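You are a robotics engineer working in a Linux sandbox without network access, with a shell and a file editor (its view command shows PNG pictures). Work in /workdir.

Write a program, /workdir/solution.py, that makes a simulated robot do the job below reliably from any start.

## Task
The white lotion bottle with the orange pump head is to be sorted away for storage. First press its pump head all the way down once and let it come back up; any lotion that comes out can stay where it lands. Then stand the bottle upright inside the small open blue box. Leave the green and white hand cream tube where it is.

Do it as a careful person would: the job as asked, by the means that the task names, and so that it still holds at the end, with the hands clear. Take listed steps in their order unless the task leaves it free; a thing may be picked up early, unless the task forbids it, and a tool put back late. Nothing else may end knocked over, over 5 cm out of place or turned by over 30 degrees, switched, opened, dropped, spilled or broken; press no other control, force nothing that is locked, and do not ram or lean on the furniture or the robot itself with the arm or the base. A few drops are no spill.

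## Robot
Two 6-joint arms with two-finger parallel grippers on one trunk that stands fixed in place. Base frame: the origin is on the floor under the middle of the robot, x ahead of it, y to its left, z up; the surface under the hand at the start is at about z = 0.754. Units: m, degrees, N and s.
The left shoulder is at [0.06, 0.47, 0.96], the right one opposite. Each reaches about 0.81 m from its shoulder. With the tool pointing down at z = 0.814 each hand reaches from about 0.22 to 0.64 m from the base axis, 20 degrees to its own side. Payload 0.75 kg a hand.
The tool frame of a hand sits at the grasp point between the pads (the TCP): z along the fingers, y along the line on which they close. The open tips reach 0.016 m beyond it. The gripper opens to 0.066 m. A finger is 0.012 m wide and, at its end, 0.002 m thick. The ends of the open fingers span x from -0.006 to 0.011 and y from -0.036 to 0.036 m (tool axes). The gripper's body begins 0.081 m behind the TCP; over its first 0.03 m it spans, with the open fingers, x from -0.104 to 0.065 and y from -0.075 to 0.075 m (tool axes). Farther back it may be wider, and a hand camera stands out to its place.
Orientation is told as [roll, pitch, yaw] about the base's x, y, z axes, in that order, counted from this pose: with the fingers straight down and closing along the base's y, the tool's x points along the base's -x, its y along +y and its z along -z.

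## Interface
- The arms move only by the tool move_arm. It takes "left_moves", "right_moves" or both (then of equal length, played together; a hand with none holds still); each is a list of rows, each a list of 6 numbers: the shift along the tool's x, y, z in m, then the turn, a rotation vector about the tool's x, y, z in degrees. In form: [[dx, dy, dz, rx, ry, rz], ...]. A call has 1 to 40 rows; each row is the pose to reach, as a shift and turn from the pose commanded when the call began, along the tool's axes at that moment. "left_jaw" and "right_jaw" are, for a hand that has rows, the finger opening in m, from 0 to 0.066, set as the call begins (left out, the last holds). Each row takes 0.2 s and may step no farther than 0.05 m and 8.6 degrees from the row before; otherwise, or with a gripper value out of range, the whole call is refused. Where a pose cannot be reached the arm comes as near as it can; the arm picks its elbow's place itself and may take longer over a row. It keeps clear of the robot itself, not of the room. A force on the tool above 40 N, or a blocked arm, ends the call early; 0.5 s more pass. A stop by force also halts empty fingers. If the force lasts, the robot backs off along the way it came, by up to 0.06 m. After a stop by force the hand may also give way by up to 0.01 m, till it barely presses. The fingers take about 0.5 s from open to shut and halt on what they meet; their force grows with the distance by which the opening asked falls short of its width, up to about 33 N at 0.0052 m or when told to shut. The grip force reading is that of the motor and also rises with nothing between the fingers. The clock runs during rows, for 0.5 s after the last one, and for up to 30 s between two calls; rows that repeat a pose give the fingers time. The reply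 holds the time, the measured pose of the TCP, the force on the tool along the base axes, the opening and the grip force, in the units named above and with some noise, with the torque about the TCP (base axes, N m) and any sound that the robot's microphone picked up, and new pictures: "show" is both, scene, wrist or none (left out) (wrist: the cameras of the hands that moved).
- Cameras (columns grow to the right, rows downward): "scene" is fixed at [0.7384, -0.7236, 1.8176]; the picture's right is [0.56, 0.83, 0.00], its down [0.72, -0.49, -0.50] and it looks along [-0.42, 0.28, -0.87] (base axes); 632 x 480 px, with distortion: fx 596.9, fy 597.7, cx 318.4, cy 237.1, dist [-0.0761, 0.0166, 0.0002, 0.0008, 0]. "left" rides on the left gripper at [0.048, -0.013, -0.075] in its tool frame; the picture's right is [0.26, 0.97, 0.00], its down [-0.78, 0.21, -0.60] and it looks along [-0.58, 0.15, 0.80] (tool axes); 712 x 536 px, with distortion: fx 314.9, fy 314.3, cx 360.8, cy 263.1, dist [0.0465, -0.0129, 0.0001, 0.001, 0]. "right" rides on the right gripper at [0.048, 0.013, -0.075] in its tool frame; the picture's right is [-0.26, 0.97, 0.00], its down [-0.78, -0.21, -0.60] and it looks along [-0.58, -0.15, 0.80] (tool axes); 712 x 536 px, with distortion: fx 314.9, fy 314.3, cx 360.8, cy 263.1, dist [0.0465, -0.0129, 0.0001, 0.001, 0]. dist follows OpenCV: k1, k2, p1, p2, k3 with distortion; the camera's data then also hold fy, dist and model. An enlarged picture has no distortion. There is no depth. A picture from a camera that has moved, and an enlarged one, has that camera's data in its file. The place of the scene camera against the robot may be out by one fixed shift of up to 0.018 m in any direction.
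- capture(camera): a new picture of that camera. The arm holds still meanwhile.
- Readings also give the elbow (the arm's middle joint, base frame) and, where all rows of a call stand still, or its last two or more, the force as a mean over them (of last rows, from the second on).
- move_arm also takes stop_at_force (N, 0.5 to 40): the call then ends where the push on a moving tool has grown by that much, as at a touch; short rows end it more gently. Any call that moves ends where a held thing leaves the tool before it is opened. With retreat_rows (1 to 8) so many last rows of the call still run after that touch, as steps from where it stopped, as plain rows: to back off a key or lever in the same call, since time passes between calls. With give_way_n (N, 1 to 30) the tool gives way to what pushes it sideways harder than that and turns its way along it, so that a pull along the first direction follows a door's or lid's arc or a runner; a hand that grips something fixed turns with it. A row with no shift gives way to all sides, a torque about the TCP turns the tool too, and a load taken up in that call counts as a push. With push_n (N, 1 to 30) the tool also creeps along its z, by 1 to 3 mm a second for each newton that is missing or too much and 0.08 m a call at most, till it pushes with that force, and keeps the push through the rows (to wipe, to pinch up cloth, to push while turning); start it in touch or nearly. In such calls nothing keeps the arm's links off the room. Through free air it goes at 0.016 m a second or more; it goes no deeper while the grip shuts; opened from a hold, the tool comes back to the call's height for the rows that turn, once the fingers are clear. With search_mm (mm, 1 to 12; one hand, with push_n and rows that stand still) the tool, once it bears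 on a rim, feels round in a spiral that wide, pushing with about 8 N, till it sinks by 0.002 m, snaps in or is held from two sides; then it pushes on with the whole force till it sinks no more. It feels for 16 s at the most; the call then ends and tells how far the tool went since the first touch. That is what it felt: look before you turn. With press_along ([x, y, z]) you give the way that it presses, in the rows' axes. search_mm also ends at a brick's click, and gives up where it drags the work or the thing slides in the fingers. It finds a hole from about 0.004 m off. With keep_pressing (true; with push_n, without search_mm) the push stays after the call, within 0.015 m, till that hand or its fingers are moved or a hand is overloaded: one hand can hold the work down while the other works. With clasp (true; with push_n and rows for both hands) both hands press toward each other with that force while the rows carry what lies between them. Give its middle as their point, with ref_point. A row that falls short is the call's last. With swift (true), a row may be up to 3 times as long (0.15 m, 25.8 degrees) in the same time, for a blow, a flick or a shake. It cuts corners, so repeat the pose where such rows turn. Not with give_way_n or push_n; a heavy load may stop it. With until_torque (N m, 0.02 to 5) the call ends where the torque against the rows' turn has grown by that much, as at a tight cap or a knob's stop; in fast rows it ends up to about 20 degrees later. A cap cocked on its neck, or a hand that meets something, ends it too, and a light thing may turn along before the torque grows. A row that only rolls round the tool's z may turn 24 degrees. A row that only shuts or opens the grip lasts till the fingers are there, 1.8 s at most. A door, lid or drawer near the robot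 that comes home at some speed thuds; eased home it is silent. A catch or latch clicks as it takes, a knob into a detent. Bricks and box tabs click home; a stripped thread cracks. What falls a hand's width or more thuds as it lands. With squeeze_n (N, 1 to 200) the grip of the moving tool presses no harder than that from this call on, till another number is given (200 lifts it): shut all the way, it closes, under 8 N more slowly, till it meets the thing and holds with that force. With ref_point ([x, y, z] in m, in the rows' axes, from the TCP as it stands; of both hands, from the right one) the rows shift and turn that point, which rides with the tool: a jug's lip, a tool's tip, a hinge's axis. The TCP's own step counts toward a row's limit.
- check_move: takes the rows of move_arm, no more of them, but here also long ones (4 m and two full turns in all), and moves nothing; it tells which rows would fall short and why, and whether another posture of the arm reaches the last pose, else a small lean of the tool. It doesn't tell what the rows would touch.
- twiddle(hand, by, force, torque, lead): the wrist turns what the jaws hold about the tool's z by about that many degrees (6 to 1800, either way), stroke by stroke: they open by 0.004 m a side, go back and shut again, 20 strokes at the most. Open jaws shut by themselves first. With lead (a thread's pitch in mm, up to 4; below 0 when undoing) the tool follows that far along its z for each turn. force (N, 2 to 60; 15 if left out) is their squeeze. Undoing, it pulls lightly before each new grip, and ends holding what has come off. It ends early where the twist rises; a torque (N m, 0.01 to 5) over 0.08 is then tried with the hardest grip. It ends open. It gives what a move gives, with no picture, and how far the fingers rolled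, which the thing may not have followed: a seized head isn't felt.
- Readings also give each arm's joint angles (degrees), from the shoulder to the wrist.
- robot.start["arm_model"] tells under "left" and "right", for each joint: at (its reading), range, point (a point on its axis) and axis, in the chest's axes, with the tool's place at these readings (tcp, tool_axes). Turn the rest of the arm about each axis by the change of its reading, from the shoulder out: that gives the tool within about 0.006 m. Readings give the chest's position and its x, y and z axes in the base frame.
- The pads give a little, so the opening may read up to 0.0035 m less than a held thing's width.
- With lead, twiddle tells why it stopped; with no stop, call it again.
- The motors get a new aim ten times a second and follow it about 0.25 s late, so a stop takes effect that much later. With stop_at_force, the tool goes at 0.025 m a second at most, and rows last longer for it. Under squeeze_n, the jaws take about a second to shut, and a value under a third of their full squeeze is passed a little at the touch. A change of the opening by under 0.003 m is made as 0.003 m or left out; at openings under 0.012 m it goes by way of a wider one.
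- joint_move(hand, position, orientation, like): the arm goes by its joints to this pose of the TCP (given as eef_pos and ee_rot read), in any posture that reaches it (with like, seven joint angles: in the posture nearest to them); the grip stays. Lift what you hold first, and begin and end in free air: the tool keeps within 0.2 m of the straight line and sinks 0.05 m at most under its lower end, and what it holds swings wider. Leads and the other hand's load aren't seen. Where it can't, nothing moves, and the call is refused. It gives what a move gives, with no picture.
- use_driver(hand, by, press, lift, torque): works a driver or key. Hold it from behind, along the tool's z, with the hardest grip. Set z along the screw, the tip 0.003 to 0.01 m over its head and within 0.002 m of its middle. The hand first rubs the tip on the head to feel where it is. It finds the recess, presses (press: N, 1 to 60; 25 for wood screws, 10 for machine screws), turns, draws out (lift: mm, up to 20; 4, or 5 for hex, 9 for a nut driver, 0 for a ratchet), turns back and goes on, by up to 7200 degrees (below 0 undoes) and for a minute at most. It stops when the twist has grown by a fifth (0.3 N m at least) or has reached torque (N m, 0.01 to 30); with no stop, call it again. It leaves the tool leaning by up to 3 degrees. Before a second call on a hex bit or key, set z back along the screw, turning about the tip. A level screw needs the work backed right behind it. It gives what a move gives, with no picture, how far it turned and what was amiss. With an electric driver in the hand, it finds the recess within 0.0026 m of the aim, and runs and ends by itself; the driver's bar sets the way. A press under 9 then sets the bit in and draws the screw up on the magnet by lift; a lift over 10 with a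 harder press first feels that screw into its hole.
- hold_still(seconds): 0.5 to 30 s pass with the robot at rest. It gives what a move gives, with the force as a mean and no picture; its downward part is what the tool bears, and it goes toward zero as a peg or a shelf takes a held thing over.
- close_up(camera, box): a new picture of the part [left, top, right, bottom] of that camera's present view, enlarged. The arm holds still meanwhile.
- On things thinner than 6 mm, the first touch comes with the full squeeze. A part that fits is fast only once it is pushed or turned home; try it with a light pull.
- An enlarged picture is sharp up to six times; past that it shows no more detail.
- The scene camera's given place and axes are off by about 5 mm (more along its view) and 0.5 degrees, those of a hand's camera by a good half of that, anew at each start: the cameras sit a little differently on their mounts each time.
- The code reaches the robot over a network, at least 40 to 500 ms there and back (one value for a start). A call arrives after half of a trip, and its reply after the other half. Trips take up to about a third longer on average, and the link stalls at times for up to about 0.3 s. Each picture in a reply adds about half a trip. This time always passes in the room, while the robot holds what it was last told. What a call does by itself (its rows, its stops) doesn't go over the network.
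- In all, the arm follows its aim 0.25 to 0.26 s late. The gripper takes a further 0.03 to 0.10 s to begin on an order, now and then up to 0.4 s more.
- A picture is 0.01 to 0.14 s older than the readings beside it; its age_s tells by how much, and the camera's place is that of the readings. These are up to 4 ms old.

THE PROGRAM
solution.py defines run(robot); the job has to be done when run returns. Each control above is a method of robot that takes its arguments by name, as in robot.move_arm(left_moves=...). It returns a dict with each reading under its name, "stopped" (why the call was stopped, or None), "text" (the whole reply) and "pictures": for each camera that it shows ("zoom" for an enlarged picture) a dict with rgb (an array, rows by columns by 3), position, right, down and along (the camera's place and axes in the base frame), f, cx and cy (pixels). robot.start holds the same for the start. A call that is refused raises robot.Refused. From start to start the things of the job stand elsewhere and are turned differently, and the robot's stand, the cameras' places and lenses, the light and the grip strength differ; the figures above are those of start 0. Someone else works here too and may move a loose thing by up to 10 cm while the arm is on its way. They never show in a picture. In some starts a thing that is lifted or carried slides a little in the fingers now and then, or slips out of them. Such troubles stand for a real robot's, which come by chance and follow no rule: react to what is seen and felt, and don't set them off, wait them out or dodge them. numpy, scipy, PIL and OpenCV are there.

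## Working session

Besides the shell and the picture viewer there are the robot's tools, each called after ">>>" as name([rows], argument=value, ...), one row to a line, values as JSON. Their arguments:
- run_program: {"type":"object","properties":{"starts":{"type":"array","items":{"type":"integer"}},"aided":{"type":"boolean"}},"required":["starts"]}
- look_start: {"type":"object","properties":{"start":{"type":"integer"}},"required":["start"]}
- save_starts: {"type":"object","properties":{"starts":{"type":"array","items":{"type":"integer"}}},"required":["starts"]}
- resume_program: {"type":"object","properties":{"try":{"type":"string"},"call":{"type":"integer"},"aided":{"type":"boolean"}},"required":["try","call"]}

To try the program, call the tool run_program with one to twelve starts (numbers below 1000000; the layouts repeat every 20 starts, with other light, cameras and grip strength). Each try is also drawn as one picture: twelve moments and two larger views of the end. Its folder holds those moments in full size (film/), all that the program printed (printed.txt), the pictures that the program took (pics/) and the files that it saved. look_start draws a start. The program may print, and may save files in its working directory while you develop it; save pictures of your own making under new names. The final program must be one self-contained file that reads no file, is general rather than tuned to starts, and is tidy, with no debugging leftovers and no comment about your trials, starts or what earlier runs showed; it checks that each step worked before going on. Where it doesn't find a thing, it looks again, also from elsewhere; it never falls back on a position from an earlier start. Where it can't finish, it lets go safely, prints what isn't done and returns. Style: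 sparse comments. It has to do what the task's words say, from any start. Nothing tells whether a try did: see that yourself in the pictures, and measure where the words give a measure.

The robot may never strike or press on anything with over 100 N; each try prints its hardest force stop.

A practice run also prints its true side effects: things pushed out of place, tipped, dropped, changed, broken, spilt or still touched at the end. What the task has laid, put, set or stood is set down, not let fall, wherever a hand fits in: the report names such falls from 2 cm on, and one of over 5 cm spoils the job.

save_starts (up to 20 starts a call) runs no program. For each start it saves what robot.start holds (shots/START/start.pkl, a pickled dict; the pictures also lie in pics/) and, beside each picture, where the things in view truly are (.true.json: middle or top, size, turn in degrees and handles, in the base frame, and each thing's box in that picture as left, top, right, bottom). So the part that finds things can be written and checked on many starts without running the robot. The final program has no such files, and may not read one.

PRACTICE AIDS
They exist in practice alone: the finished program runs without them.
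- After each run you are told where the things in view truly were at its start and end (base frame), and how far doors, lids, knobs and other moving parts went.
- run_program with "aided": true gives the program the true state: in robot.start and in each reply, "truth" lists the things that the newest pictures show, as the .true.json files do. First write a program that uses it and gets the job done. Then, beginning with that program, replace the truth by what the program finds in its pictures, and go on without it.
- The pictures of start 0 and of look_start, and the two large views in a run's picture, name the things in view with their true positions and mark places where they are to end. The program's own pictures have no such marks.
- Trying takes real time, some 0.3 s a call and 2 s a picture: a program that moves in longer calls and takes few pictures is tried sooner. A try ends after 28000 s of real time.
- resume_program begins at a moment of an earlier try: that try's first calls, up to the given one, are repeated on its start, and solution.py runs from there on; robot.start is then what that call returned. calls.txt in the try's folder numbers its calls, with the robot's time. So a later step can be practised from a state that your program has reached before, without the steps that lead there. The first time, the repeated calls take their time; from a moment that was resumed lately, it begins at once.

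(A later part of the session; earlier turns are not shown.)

```bash
cd /workdir && cat dev/build.sh && cat dev/p3_job.py
```

```text
cd /workdir
cat dev/p1_vision.py dev/p2_arm.py dev/p3_job.py > dev/final.py
if [ "$1" = final ]; then cp dev/final.py solution.py; else cat dev/final.py dev/wrap.py $1 > solution.py; fi
python3 -c "import ast;ast.parse(open('solution.py').read())"; wc -l dev/final.py


def recentred(view, guess, reach):
    """The guess, shifted across the view onto the largest orange patch within reach of it."""
    middle = guess.at(0.185)
    for _, pixel in orange_patches(view):
        shift = (pixel - view.project(middle)) @ view.axes[:2] / view.scale(middle)
        if np.linalg.norm(shift) < reach:
            return replace(guess, collar=guess.collar + shift)
    return guess


def good(found, least):
    return found is not None and found.quality >= least


def better(*fits):
    return max(fits, key=lambda found: -1 if found is None else found.quality)


class Job:
    def __init__(self, robot):
        self.robot = robot
        self.scene = Camera(robot, "scene")
        self.hands = [Hand(robot, "left"), Hand(robot, "right")]
        self.table_z = ROUGH_TABLE_Z
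        self.bottle = self.box = None
        self.tubes = []
        self.holder = self.grip = self.origin = None
        self.pressed = self.stored = False

    def other(self, hand):
        return self.hands[hand is self.hands[0]]

    # Looking

    def search_views(self):
        """The scene camera's view, then the hands' views from more and more places."""
        yield self.scene, self.scene.look()
        for inward in (45, 0, -40):
            for hand in self.hands:
                heading = np.radians(-inward * np.sign(hand.shoulder[1]))
                spot = hand.shoulder + 0.55 * np.array([np.cos(heading), np.sin(heading), 0])
                self.stand_by(hand, np.r_[spot[:2], self.table_z + 0.1])
                yield hand, hand.look()
            yield self.scene, self.scene.look()

    def find_bottle(self):
        for camera, view in self.search_views():
            for _, pixel in orange_patches(view)[:3]:
                middle = view.on_level(pixel, self.table_z + 0.185)
                if flat(middle) > 1.3:
                    continue
                fixed = camera is self.scene
                seen = fit_pump(camera.zoom(middle, 0.07), Bottle(middle - 0.02 * UP, np.eye(3)),
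                                [0.04, 0.04, 0.012 if fixed else 0.03], 1 if fixed else 5, any_yaw=True)
                if good(seen, 0.5):
                    self.bottle = replace(seen, axes=turn_between(seen.axes[:, 2], UP) @ seen.axes)
                    if not fixed:
                        self.adopt(camera, seen)
                    return
        raise GiveUp("no upright bottle is to be seen")

    def find_box(self):
        for camera, view in self.search_views():
            blue = view.coloured((208, 232), 0.42, 0.06)
            for _, pixel in blobs(blue & ~view.cover([self.bottle.place(BODY)], 3), 10)[:4]:
                guess = view.on_level(pixel, self.table_z + 0.03) - 0.03 * UP
                if flat(guess) < 1.3:
                    rough = fit_box(view, guess, 0.09, self.bottle)
                    if good(rough, 0.12):
                        self.box = fit_box(camera.zoom(rough.centre + 0.03 * UP, 0.11), rough.centre, 0.03, self.bottle)
                        if good(self.box, 0.3):
                            return
        raise GiveUp("the blue box is not to be seen")

    def note_tube(self, view):
        tube = find_tube(view, self.table_z)
        if tube is not None:
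            self.tubes = self.tubes[-1:] + [tube]

    def adopt(self, hand, seen):
        """Takes over a hand's sight of the standing bottle; its seeming lean is the hand's own."""
        level = turn_between(seen.axes[:, 2], UP)
        hand.correct(level)
        self.bottle = Bottle(hand.position + level @ (seen.collar - hand.position), level @ seen.axes, seen.sunk)

    def inspect(self, hand, first=False):
        view = hand.look()
        seen = None if first else fit_pump(view, self.bottle, 0.01, 1.5)
        if not good(seen, 0.6):
            seen = better(seen, fit_pump(view, recentred(view, self.bottle, 0.12), 0.03, 4, any_yaw=True))
        if not good(seen, 0.4) or seen.lean > 14:
            raise Setback("the bottle doesn't stand where it was seen")
        before = self.bottle
        self.adopt(hand, seen)
        if np.linalg.norm(self.bottle.collar - before.collar) > (0.05 if first else 0.018) \
                or self.bottle.axes[:, 0] @ before.axes[:, 0] < np.cos(np.radians(20)):
            raise Setback("the bottle has moved")

    def sight_box(self, camera):
        """The box as a far camera sees it against the bottle, whose place the arms know, and the doubt in that."""
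        middle = self.bottle.at(0.185)
        fixed = camera is self.scene
        reach = 0.065 if fixed else 0.035 + 0.13 * np.linalg.norm(middle - camera.place()[0])
        view = camera.zoom(middle, reach + 0.01)
        pump = fit_pump(view, recentred(view, self.bottle, reach), 0.01, 1 if fixed else 4)
        if good(pump, 0.3):
            camera.align(pump, self.bottle)
        elif not fixed:
            return None
        view = camera.zoom(self.box.centre + 0.04 * UP, 0.17)
        doubt = 0.008 if fixed else 0.02
        if self.holder and flat(self.bottle.at(0) - self.box.centre) < 0.045:
            body = fit_body(view, self.bottle)
            if good(body, 0.36):
                self.align_on_foot(camera, view, body, good(pump, 0.5))
                doubt = 0.002
        box = fit_box(view, np.r_[self.box.centre[:2], self.table_z], 0.14, self.bottle)
        return (box, doubt, box.centre - view.position) if good(box, 0.2) else None

    def align_on_foot(self, camera, view, body, pump_seen):
        """Puts a view in line with the held bottle's foot; the fixed camera also tells the bottle's true lean."""
        pixel, collar, foot = view.project(body.at(0)), self.bottle.collar, self.bottle.at(0)
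        if camera is not self.scene:
            camera.correct(self.bottle.axes @ body.axes.T)
            view.axes = camera.place()[1]
        elif pump_seen:
            self.holder.correct(turn_between(unit(foot - collar), unit(view.on_level(pixel, foot[2]) - collar)))
            self.bottle = self.held()
        view.position = self.bottle.at(0) - view.ray(pixel) * np.linalg.norm(foot - view.position)

    def locate_box(self, cameras):
        """Joins the cameras' sights of the box; where their lines cross also corrects its level."""
        sights = sorted(filter(None, map(self.sight_box, cameras)), key=lambda sight: sight[1] / sight[0].quality ** 2)
        if not sights:
            return False
        best = sights[0][0]
        rows, values = [[0, 0, 1 / 0.007]], [0]
        for box, doubt, line in sights:
            if flat(box.centre - best.centre) < 0.035:
                rows += list(np.c_[np.eye(2), -line[:2] / line[2]] / doubt)
                values += list(box.centre[:2] / doubt)
        centre = np.linalg.lstsq(np.array(rows), values, rcond=None)[0] + self.table_z * UP
        self.box, self.table_z = replace(best, centre=centre), centre[2]
        return True

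    # Moving

    def withdraw(self, hand):
        """Backs a low hand out along its fingers, then up past the pump."""
        for direction, most in ((-hand.axes[:, 2], 0.09), (UP, 0.2)):
            lack = self.table_z + HEAD_TOP + 0.035 - hand.point(FINGER_TIP)[2]
            if lack > 0.005:
                hand.move(hand.position + direction * min(most, lack / max(direction[2], 0.1)), pace=0.015)

    def stand_by(self, hand, watch):
        """Parks a hand high and near its shoulder, with its camera on a point."""
        self.withdraw(hand)
        distance = flat(watch - hand.shoulder)
        out = np.clip(distance - 0.3, 0.22, 0.3)
        position = hand.shoulder + out * unit((watch - hand.shoulder) * [1, 1, 0])
        position[2] = self.table_z + 0.36
        slant = np.degrees(np.arctan2(distance - out + 0.07, position[2] + 0.05 - watch[2]))
        hand.move(position, tool_axes(hand.heading(watch), np.clip(slant - 26, 0, 45)), pace=0.04, jaw=JAW_OPEN)

    def close_in(self, hand, axes, aim, within, first=False):
        """Brings the hand to aim(bottle) under its own camera."""
        for attempt in range(4):
            hand.settle(aim(self.bottle), axes, within, pace=0.035 if first else 0.015)
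            self.inspect(hand, first and attempt == 0)
            if np.linalg.norm(aim(self.bottle) - hand.position) < 1.5 * within:
                return
        if np.linalg.norm(aim(self.bottle) - hand.position) > 3 * within:
            raise Setback("the hand doesn't come to rest at the bottle")

    # Pressing

    def press_pump(self):
        hand, axes = plan_press(self.hands, self.bottle)
        self.stand_by(self.other(hand), self.bottle.at(0.1))

        def over(height, back=0.0):
            return lambda bottle: bottle.at(HEAD_TOP + height, 0.002) - axes @ (FINGER_TIP + [0, 0, back])

        self.close_in(hand, axes, over(0.025, 0.04), 0.01, first=True)
        self.close_in(hand, axes, over(0.018), 0.003)
        self.table_z = self.bottle.at(0)[2]
        hand.set_jaw(0)
        touch = over(0)(self.bottle)
        try:
            self.push_home(hand, axes, touch)
            self.pressed = True
        finally:
            self.ease_off(hand, axes, touch)
        self.close_in(hand, axes, over(0.025, 0.02), 0.01, first=True)

    def push_home(self, hand, axes, touch):
        """Pushes down in small steps till the head is down and the hand sinks no further."""
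        depth, mark, blocked = -1.0, np.inf, 0.0
        for _ in range(45):
            step = 0.003 if np.linalg.norm(hand.force) > 26 else 0.005
            try:
                hand.step_down(step, touch, axes)
            except Setback:
                if depth < STROKE - 0.003:
                    raise
                return
            depth = touch[2] - hand.position[2]
            mark, blocked = (mark, blocked + step) if hand.position[2] > mark - 0.0006 else (hand.position[2], 0.0)
            if depth < -0.006:
                continue
            guess = replace(self.bottle, sunk=float(np.clip(depth, 0, STROKE)))
            seen = fit_pump(hand.look(), guess, 0.005, 2, pressed=True)
            if not good(seen, 0.25) or flat(seen.collar - guess.collar) > 0.012 or depth > STROKE + 0.01:
                raise Setback("the pump isn't under the fingers")
            plainly_down = seen.sunk > STROKE - 0.0007 or hand.force[2] > 34
            if max(depth, seen.sunk) > STROKE - 0.003 and blocked > (0.0055 if plainly_down else 0.014):
                return
        raise Setback("the pump doesn't go all the way down")

    def ease_off(self, hand, axes, touch):
        for _ in range(12):
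            if hand.position[2] > touch[2] + 0.008:
                break
            hand.step_down(-0.015, touch, axes)
        hand.set_jaw(JAW_OPEN)

    # Carrying

    def take(self, plan):
        hand, axes = plan.hand, tool_axes(plan.headings[0], plan.tilt)

        def behind(back, height=0.0):
            return lambda bottle: bottle.collar + height * UP - axes @ (PAD_MIDDLE + [0, 0, back])

        back = min(0.08 / -axes[2, 2], 0.13)
        self.close_in(hand, axes, behind(back, 0.085 + back * axes[2, 2]), 0.006, first=True)
        self.close_in(hand, axes, behind(0.06), 0.004)
        self.close_in(hand, axes, behind(0.02), 0.003)
        self.close_in(hand, axes, behind(0), 0.002)
        self.origin = self.bottle.at(0)
        self.table_z = self.origin[2]
        self.holder = hand
        self.hold(self.bottle)
        hand.set_jaw(0)
        if not self.check_grip():
            self.release()
            raise Setback("the collar isn't well in the grip")

    def hold(self, bottle):
        hand = self.holder
        self.bottle = bottle
        self.grip = Bottle((bottle.collar - hand.position) @ hand.axes, hand.axes.T @ bottle.axes)

    def held(self):
        return Bottle(self.holder.point(self.grip.collar), self.holder.axes @ self.grip.axes)

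    def on_collar(self):
        return abs(self.holder.width - 2 * COLLAR_RADIUS) < 0.004

    def check_grip(self):
        """Looks how the bottle sits in the fingers; tells whether they have a firm hold of its collar."""
        hand = self.holder
        if hand.width < 0.004:
            raise Setback("the bottle slipped out of the fingers")
        view, guess = hand.look(), self.held()
        seen = fit_pump(view, guess, 0.006, 1.5)
        if not good(seen, 0.5):
            slid = [replace(guess, collar=hand.point(PAD_MIDDLE) - drop * UP) for drop in (0.012, 0.03)]
            seen = better(seen, *[fit_pump(view, bottle, 0.01, 4, any_yaw=not self.on_collar()) for bottle in slid])
            if not good(seen, 0.25):
                seen = guess if self.on_collar() else slid[1]
        self.hold(seen)
        return self.on_collar() and np.linalg.norm(self.grip.collar - PAD_MIDDLE) < 0.0065

    def pose_for(self, foot, heading=None):
        """The tool's pose that holds the bottle upright with its foot at a place."""
        axes = turn_between(self.held().axes[:, 2], UP) @ self.holder.axes
        if heading is not None:
            axes = turn(np.radians(heading + 90 - bearing(axes[:, 1])) * UP) @ axes
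        return foot - axes @ self.grip.at(0), axes

    def bring(self, spot, height, heading=None, within=0.006, firmly=True):
        """Carries the bottle's foot to a height over a spot; beside the box, a poor hold ends the carry."""
        hand, foot = self.holder, np.r_[spot[:2], self.table_z + height]
        for _ in range(5 + int(flat(foot - self.bottle.at(0)) / STRIDE)):
            position, axes = self.pose_for(foot, heading)
            shift = position - hand.position
            share = min(1.0, STRIDE / (flat(shift) + 1e-9)) if shift[2] < 0.012 or flat(shift) < 0.025 else 0.0
            hand.move(hand.position + shift * [share, share, 1], turn(share * rotvec(axes @ hand.axes.T)) @ hand.axes,
                      pace=0.016)
            if not self.check_grip() and firmly and self.box.gap(self.bottle.at(0)) > 0.012:
                raise Setback("the bottle has slid in the fingers")
            if np.linalg.norm(self.bottle.at(0) - foot) < within and self.bottle.lean < 500 * within:
                return
        if np.linalg.norm(self.bottle.at(0) - foot) > within + 0.008:
            raise Setback("the arm doesn't get the bottle there")

    def carry(self, plan, final):
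        """Carries the bottle low over the table, to the path's end or till the box is near."""
        hand = plan.hand
        hand.move(hand.position + (LOAD_SAG + LOW_HEIGHT / 2) * UP, pace=0.012)
        if not self.check_grip():
            raise Setback("the bottle has slid in the fingers")
        self.bring(self.origin, LOW_HEIGHT, within=0.009)
        plan = replace(plan, path=plan.path + np.linspace(self.origin - plan.path[0], 0, len(plan.path)))
        length = np.linalg.norm(np.diff(plan.path, axis=0), axis=1).sum()
        shares = np.linspace(0, 1, 40)
        last = max([share for share in shares if self.box.gap(plan.at(share)[0]) > BOX_ROOM], default=0)
        for share in np.linspace(0, last, int(np.ceil(last * length / STRIDE)) + 1)[1:]:
            foot, heading = plan.at(share)
            if self.locate_box([self.scene]) and self.box.gap(foot) < BOX_ROOM - 0.012:
                break
            try:
                self.bring(foot, LOW_HEIGHT, heading, within=0.014)
            except Overreach:
                self.bring(foot, SKIM_HEIGHT, heading, within=0.014)
        if final:
            self.enter_box(plan.headings[-1])
        elif not self.lower(self.bottle.at(0), 0):
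            raise Setback("the bottle came down on something")

    def enter_box(self, heading):
        hand = self.holder
        for _ in range(8):
            if not self.locate_box([self.scene, self.other(hand)]):
                raise Setback("the box isn't where it was")
            spot, foot = self.box.centre, self.bottle.at(0)
            if flat(spot - foot) < 0.009 and self.bottle.lean < 5:
                if self.lower(spot, BOX_FLOOR):
                    return
            elif hand.strain(*self.pose_for(spot + CARRY_HEIGHT * UP, heading)) == np.inf and self.box.gap(foot) > 0:
                raise Setback("the box is out of reach with this grip")
            try:
                if self.bottle.at(0)[2] < self.table_z + CARRY_HEIGHT - 0.008:
                    self.bring(self.bottle.collar, CARRY_HEIGHT + 0.003, within=0.008)
                self.bring(spot, CARRY_HEIGHT, heading)
            except Overreach:
                self.check_grip()
        raise Setback("the bottle doesn't go into the box")

    def lower(self, spot, height):
        """Lowers the bottle over a spot till something bears it; tells whether that was at the expected height."""
        hand, foot = self.holder, np.r_[spot[:2], self.table_z + height]
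        free, blocked = 2.0, 0.0
        for _ in range(30):
            position, axes = self.pose_for(foot)
            left, width = hand.position[2] - position[2], hand.width
            step = float(np.clip(left, 0.005, 0.016))
            if left < 0.003 and not self.on_collar():
                # Bearing down on the head would work the pump.
                if self.held().lean < 3:
                    break
                hand.step_down(0, position, axes)
                self.check_grip()
            elif hand.step_down(step, position, axes) > 0.3 * step:
                free, blocked = float(np.clip(hand.force[2], 0, free + 2)), 0.0
            else:
                blocked += step
                if hand.force[2] > free + 4 or blocked > 0.045:
                    break
            if abs(hand.width - width) > 0.002:
                self.check_grip()
        self.check_grip()
        return self.bottle.at(0)[2] < foot[2] + 0.016

    def release(self):
        hand, self.bottle = self.holder, self.held()
        position, axes = hand.position, hand.axes
        hand.move(position + 0.01 * UP, rest=3, jaw=JAW_OPEN)
        self.holder = None
        hand.settle(position - 0.02 * axes[:, 2], axes, 0.006, pace=0.01)
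        self.withdraw(hand)

    def put_back(self):
        """Stands the held bottle on the table, clear of the box if it can, and lets go."""
        with suppress(Setback):
            self.check_grip()
            foot = self.bottle.at(0)
            if self.box.gap(foot) < 0.008 and flat(foot - self.origin) > 0.02:
                spot = next((p for p in np.linspace(foot, self.origin) if self.box.gap(p) > BOX_ROOM), self.origin)
                self.bring(foot, CARRY_HEIGHT, within=0.01, firmly=False)
                self.bring(spot, CARRY_HEIGHT, within=0.014, firmly=False)
        with suppress(Setback):
            self.check_grip()
            self.lower(self.bottle.at(0), 0)
        self.release()

    def in_box(self):
        return flat(self.bottle.at(0) - self.box.centre) < BOX_HALF

    def store_bottle(self):
        if not self.locate_box([self.scene]):
            self.find_box()
        if not self.in_box():
            self.note_tube(self.scene.look())
            plan, final = plan_leg(self.hands, self.bottle, self.box, self.tubes)
            self.stand_by(self.other(plan.hand), plan.path[-1] + 0.12 * UP)
            self.take(plan)
            self.carry(plan, final)
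            self.release()
            self.inspect(plan.hand, first=True)
            self.stand_by(plan.hand, self.bottle.collar)
            if not self.locate_box([self.scene, self.other(plan.hand)]):
                raise Setback("the box isn't where it was")
        self.stored = self.in_box()

    def let_go(self):
        if self.holder:
            self.put_back()
        for hand in self.hands:
            self.withdraw(hand)

    def work(self):
        for _ in range(16):
            try:
                self.let_go()
                self.find_bottle()
                if self.box is None:
                    self.find_box()
                if not self.pressed:
                    self.press_pump()
                self.store_bottle()
                if self.stored:
                    return
            except Setback as setback:
                print("Trying again:", setback)


def run(robot):
    job = Job(robot)
    for step in (job.work, job.let_go):
        try:
            step()
        except (GiveUp, Setback, robot.Refused) as trouble:
            print("Stopping:", trouble)
    if not job.pressed:
        print("Not done: the pump hasn't been pressed all the way down.")
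    if not job.stored:
        print("Not done: the bottle doesn't stand in the blue box.")
```

```bash
cd /workdir && cat dev/p2_arm.py
```

```text
UPPER_ARM, FOREARM, WRIST_TO_TCP = 0.306, 0.300, 0.200
# Easy distances from shoulder to wrist; beyond them the joints' friction reads as a large force.
FREE_SPAN, PUSHING_SPAN, PULLING_SPAN = 0.54, 0.525, 0.495
TRUNK_FRONT, TRUNK_SIDE, TRUNK_TOP = 0.22, 0.62, 0.85
FINGER_TIP = np.array([0.006, 0.0, 0.015])
PAD_MIDDLE = np.array([-0.0015, 0.0, 0.005])
CARRY_HEIGHT = BOX_HEIGHT + 0.016
LOW_HEIGHT = 0.02
SKIM_HEIGHT = 0.01
LOAD_SAG = 0.022
STRIDE = 0.055
BOX_ROOM = 0.03


class Setback(Exception):
    """A step didn't work; a fresh look and another attempt may help."""


class Overreach(Setback):
    """The force limit stopped an arm that was stretched far out."""


class GiveUp(Exception):
    """The job can't be finished."""


def tool_axes(heading, tilt):
    """Fingers down, leaning by tilt degrees toward the heading and closing level."""
    return Rotation.from_euler("yz", [-tilt, heading], degrees=True).as_matrix() @ TOOL_DOWN


def picture_axes(picture):
    return np.array([picture["right"], picture["down"], picture["along"]])


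class Camera:
    """The fixed scene camera; shift brings its given place in line with the arms."""

    def __init__(self, robot, name):
        self.robot, self.name = robot, name
        self.first = robot.start["pictures"][name]
        self.shift = np.zeros(3)

    def place(self):
        return self.first["position"] + self.shift, picture_axes(self.first)

    def view(self, picture):
        return View(picture, *self.place())

    def look(self):
        return self.view(self.robot.capture(camera=self.name)["pictures"][self.name])

    def zoom(self, point, radius):
        position, axes = self.place()
        x, y, z = axes @ (point - position)
        rows, columns = self.first["rgb"].shape[:2]
        scale = self.first["f"] / max(z, 0.01)
        size = np.array([columns, rows])
        half = max(radius * scale / rows, 1 / 12) * size
        if half[1] > 0.42 * rows:
            return self.look()
        middle = np.clip([self.first["cx"] + x * scale, self.first["cy"] + y * scale], half, size - half)
        box = [int(v) for v in np.r_[middle - half, middle + half]]
        return self.view(self.robot.close_up(camera=self.name, box=box)["pictures"]["zoom"])

    def align(self, seen, known):
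        self.shift = self.shift + known.collar - seen.collar


class Hand(Camera):
    """An arm with its gripper and camera; twist is the turn from the tool's read axes to its true ones."""

    def __init__(self, robot, name):
        super().__init__(robot, name)
        start = robot.start
        self.shoulder = np.add(start["chest position"], start["arm_model"][name]["point"][1])
        self.twist = np.eye(3)
        self.note(start)
        self.mount = (self.first["position"] - self.position) @ self.read_axes
        self.mount_axes = picture_axes(self.first) @ self.read_axes
        self.finger_views = []
        self.learn_mount(self.first)

    def note(self, reply):
        self.position = np.array(reply[self.name + "_eef_pos"])
        self.read_axes = Rotation.from_euler("xyz", reply[self.name + "_ee_rot"], degrees=True).as_matrix() @ TOOL_DOWN
        self.force = np.array(reply[self.name + "_ft_force"])
        self.width = reply[self.name + "_grip_width"]

    @property
    def axes(self):
        return self.read_axes @ self.twist

    def point(self, offset):
        return self.position + self.axes @ offset

    def learn_mount(self, picture):
        if self.width > JAW_OPEN - 0.001 and picture["f"] == self.first["f"] and len(self.finger_views) < 8:
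            self.finger_views.append(View(picture, self.mount, self.mount_axes))
            self.shift = np.clip(mount_error(self.finger_views), -0.014, 0.014)

    def place(self):
        return self.point(self.mount + self.shift), self.mount_axes @ self.axes.T

    def view(self, picture):
        self.read_axes = Rotation.from_matrix(picture_axes(picture).T @ self.mount_axes).as_matrix()
        self.position = picture["position"] - self.read_axes @ self.mount
        self.learn_mount(picture)
        view = super().view(picture)
        roots = [[[0.028, side * (self.width / 2 + y), -0.05] for y in (0.004, 0.04)] for side in (1, -1)]
        shapes = [np.vstack(pair) @ self.axes.T + self.position for pair in zip(fingers(self.width), roots)]
        view.clear[view.cover(shapes, 0.0004 * view.scale(self.position))] = 0
        return view

    def correct(self, rotation):
        self.twist = self.read_axes.T @ rotation @ self.axes

    def align(self, seen, known):
        eye = self.place()[0]
        rotation = Rotation.align_vectors([unit(known.collar - eye), known.axes[:, 2]],
                                          [unit(seen.collar - eye), seen.axes[:, 2]], [100, 1])[0]
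        self.correct(rotation.as_matrix())
        eye = self.place()[0]
        moved = self.position + rotation.apply(seen.collar - self.position)
        moved = eye + unit(moved - eye) * np.linalg.norm(known.collar - eye)
        self.correct(turn_between(unit(moved - self.position), unit(known.collar - self.position)))

    def heading(self, point):
        return bearing(point - self.shoulder)

    def wrist(self, position, axes):
        return position - WRIST_TO_TCP * axes[:, 2] - self.shoulder

    def strain(self, position, axes, easy_span=FREE_SPAN):
        """How awkward a pose is for this arm: about 0 where easy, infinite where it is not to be used."""
        wrist = self.wrist(position, axes)
        span = np.linalg.norm(wrist)
        if span > UPPER_ARM + FOREARM - 0.008 or flat(wrist) < 0.13:
            return np.inf
        fold = np.arccos((span ** 2 + FOREARM ** 2 - UPPER_ARM ** 2) / (2 * span * FOREARM))
        slope = np.arctan2(wrist[2], flat(wrist)) - fold
        out, up = axes[:2, 2] @ wrist[:2] / flat(wrist), axes[2, 2]
        bend = np.degrees(np.arccos(np.clip(out * np.cos(slope) + up * np.sin(slope), -1, 1)))
        if bend < 7 or out * np.sin(slope) < up * np.cos(slope):
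            return np.inf
        return (max(0, span - easy_span) / 0.03) ** 3 + (max(0, 20 - bend) / 10) ** 2 \
            + (max(0, 0.22 - flat(wrist)) / 0.05) ** 2

    def play(self, poses, jaw=None, **options):
        """Passes through poses, one to a row; tells why the call stopped early, if it did."""
        rows = [np.r_[(position - self.position) @ self.read_axes,
                      np.degrees(rotvec(self.read_axes.T @ axes @ self.twist.T))].tolist() for position, axes in poses]
        options[self.name + "_moves"] = rows
        if jaw is not None:
            options[self.name + "_jaw"] = jaw
        reply = self.robot.move_arm(**options)
        self.note(reply)
        return reply["stopped"]

    def move(self, position, axes=None, pace=0.03, rest=1, **options):
        """Goes straight to a pose, easing in and out, at no more than pace metres a row."""
        shift = position - self.position
        swing = np.zeros(3) if axes is None else rotvec(axes @ self.axes.T)
        count = int(np.clip(np.ceil(1.5 * max(np.linalg.norm(shift) / pace, np.linalg.norm(swing) / 0.12)), 1, 38))
        shares = [t * t * (3 - 2 * t) for t in np.arange(1, count + 1) / count] + [1] * rest
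        stopped = self.play([(self.position + s * shift, turn(s * swing) @ self.axes) for s in shares[:40]], **options)
        if stopped and "force" in stopped and np.linalg.norm(self.wrist(self.position, self.axes)) > PULLING_SPAN:
            raise Overreach(f"the outstretched {self.name} arm met its force limit")
        if stopped and "left the tool" not in stopped:
            raise Setback(f"the {self.name} hand was {stopped}")

    def settle(self, position, axes, within=0.003, **options):
        """Moves, then takes out what the soft joints leave over."""
        self.move(position, axes, **options)
        for _ in range(3):
            miss, swing = position - self.position, rotvec(axes @ self.axes.T)
            if max(np.linalg.norm(miss), 0.1 * np.linalg.norm(swing)) < within:
                break
            if np.linalg.norm(miss) > 0.05:
                raise Setback(f"the {self.name} hand fell short")
            self.move(self.position + 0.8 * miss, turn(0.8 * swing) @ self.axes, pace=0.015)

    def step_down(self, depth, line, axes):
        """Aims lower by depth while steering toward the vertical through line; gives how far the hand sank."""
        height = self.position[2]
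        sideways = np.clip(line - self.position, -0.004, 0.004) * [0.8, 0.8, 0]
        self.move(self.position + sideways - depth * UP, turn(0.7 * rotvec(axes @ self.axes.T)) @ self.axes, rest=2)
        return height - self.position[2]

    def set_jaw(self, width):
        self.move(self.position, rest=3, jaw=width)


@dataclass
class Carry:
    hand: Hand
    tilt: float
    headings: np.ndarray
    path: np.ndarray
    cost: float

    def at(self, share):
        """The foot's place and the tool's heading, part of the way along."""
        *foot, heading = [np.interp(share, np.linspace(0, 1, len(values)), values)
                          for values in (*self.path.T, self.headings)]
        return np.array(foot), heading


def nozzle_room(bottle, axes):
    """The least gap between nozzle and fingers as these come in open along their axis and shut on the collar."""
    nozzle = np.array([[x, y, z - COLLAR_MID] for x, w, low in ((0.02, 0.008, 0.195), (0.029, 0.0065, 0.195),
                                                               (0.0375, 0.005, 0.188))
                       for y in (-w, w) for z in (low, HEAD_TOP)])
    x, y, z = (nozzle @ bottle.axes.T @ axes + PAD_MIDDLE).T
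    back = np.arange(0, 0.07, 0.01)[:, None]
    half_gap = np.where(back > 0, JAW_OPEN / 2 - 0.003, COLLAR_RADIUS)
    from_tip = FINGER_TIP[2] - z - back
    return np.max([np.abs(x - PAD_MIDDLE[0]) - 0.006 - 0.33 * from_tip, half_gap - np.abs(y), -from_tip], 0).min()


def tube_room(foot, axes, tubes):
    """The least gap between a tube and the underside of the gripper that holds the upright bottle."""
    underside = np.array([[0.065, -0.03, -0.081], [0.065, 0.03, -0.081], [0.035, -0.075, -0.06],
                          [0.035, 0.075, -0.06], [0.065, 0, -0.12]])
    points = (underside - PAD_MIDDLE) @ axes.T + foot + COLLAR_MID * UP
    return min([np.maximum(points[:, 2] - tube[2] - TUBE_HEIGHT,
                           np.linalg.norm((points - tube)[:, :2], axis=1) - TUBE_RADIUS - 0.02).min()
                for tube in tubes], default=1.0)


def carry_paths(start, end, tubes):
    """Ways for the bottle's foot that keep clear of the tube and the trunk, with a cost for each."""
    t = np.linspace(0, 1, 9)[:, None]
    across = unit(np.cross(UP, end - start))
    for bulge in (0, 0.05, -0.05, 0.1, -0.1, 0.16, -0.16):
        path = start + t * (end - start) + 4 * t * (1 - t) * bulge * across
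        gaps = [np.linalg.norm((path - tube)[:, :2], axis=1) for tube in tubes]
        by_tube = any(gap.min() < min(BODY_RADIUS + TUBE_RADIUS + 0.03, gap[0], gap[-1]) - 0.004 for gap in gaps)
        front = min(TRUNK_FRONT + BODY_RADIUS + 0.03, start[0], end[0])
        by_trunk = np.any((path[:, 0] < front - 0.002) & (np.abs(path[:, 1]) < TRUNK_SIDE + 0.06))
        if not by_tube and not by_trunk:
            yield path, 5 * abs(bulge)


def plan_carry(hand, bottle, end, tubes, bound=np.inf):
    """The easiest way, at a cost under bound, for a hand to take the bottle by its collar and stand it at end."""
    start = bottle.at(0)
    pulls = flat(start - hand.shoulder) > flat(end - hand.shoulder)
    paths = list(carry_paths(start, end, tubes))[:2]

    def effort(foot, tilt, skew, lifts, easy_span):
        axes = tool_axes(hand.heading(foot) + skew, tilt)
        cost = max(hand.strain(foot + (COLLAR_MID + lift) * UP - axes @ PAD_MIDDLE, axes, easy_span) for lift in lifts)
        return cost + (skew / 60) ** 2 if cost < bound and tube_room(foot, axes, tubes) > 0.02 else np.inf

    def grip_effort(tilt, skew):
        cost = effort(start, tilt, skew, (0, CARRY_HEIGHT), PULLING_SPAN)
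        if cost >= bound:
            return np.inf
        room = nozzle_room(bottle, tool_axes(hand.heading(start) + skew, tilt))
        return cost + (max(0, 0.008 - room) / 0.003) ** 2 if room > 0.002 else np.inf

    best = None
    for tilt in sorted(range(0, 75, 5), key=lambda tilt: abs(tilt - 40)):
        ends = [(effort(end, tilt, skew, (0, CARRY_HEIGHT), PULLING_SPAN if pulls else PUSHING_SPAN), skew)
                for skew in range(-40, 41, 20)]
        if min(ends)[0] >= bound:
            continue
        starts = [(grip_effort(tilt, skew), skew) for skew in range(-60, 61, 10)]
        for (start_cost, first), (end_cost, last), (path, detour) in product(sorted(starts), sorted(ends), paths):
            cost = start_cost + end_cost + detour + ((first - last) / 70) ** 2 + ((tilt - 25) / 45) ** 2
            if cost >= bound:
                continue
            skews = np.linspace(first, last, len(path))
            if all(effort(foot, tilt, skew, [LOW_HEIGHT], FREE_SPAN) < np.inf for foot, skew in zip(path, skews)):
                best, bound = Carry(hand, tilt, [hand.heading(foot) for foot in path] + skews, path, cost), cost
    return best


def easiest_carry(hands, bottle, end, tubes, bound=np.inf):
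    best = None
    for hand in sorted(hands, key=lambda hand: flat(end - hand.shoulder)):
        best = plan_carry(hand, bottle, end, tubes, best.cost if best else bound) or best
    return best


def resting_spots(start, box, tubes):
    """Free spots on the strip of table between the bottle and the box, with a cost for each."""
    along = unit(box.centre - start)
    for aside, distance in product((0, 0.045, -0.045), np.arange(0.04, flat(box.centre - start), 0.02)):
        spot = start + distance * along + aside * np.cross(UP, along)
        if box.gap(spot) > BOX_ROOM and all(flat(spot - tube) > 0.11 for tube in tubes):
            yield spot, 2.5 + 20 * abs(aside)


def plan_leg(hands, bottle, box, tubes):
    """The next carry: into the box, or to a spot on the way from where a second grip gets there more easily."""
    best = easiest_carry(hands, bottle, box.centre, tubes)
    least, final = best.cost if best else np.inf, True
    for (spot, extra), hand in product(resting_spots(bottle.at(0), box, tubes), hands):
        first = least > extra and plan_carry(hand, bottle, spot, tubes, least - extra)
        if first:
            yaw = np.radians(first.headings[-1] - first.headings[0])
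            moved = Bottle(spot + COLLAR_MID * UP, turn(yaw * UP) @ bottle.axes)
            second = easiest_carry(hands, moved, box.centre, tubes, least - extra - first.cost)
            if second:
                best, least, final = first, extra + first.cost + second.cost, False
    if best is None:
        raise GiveUp("no arm can bring the bottle to the box")
    return best, final


def plan_press(hands, bottle):
    options = []
    for hand in hands:
        for tilt in range(0, 70, 5):
            axes = tool_axes(hand.heading(bottle.collar), tilt)
            position = bottle.at(HEAD_TOP + 0.02) - axes @ FINGER_TIP
            options.append((hand.strain(position, axes) + ((tilt - 30) / 35) ** 2, hand, axes))
    cost, hand, axes = min(options, key=lambda option: option[0])
    if cost == np.inf:
        raise GiveUp("no arm reaches the pump")
    return hand, axes
```

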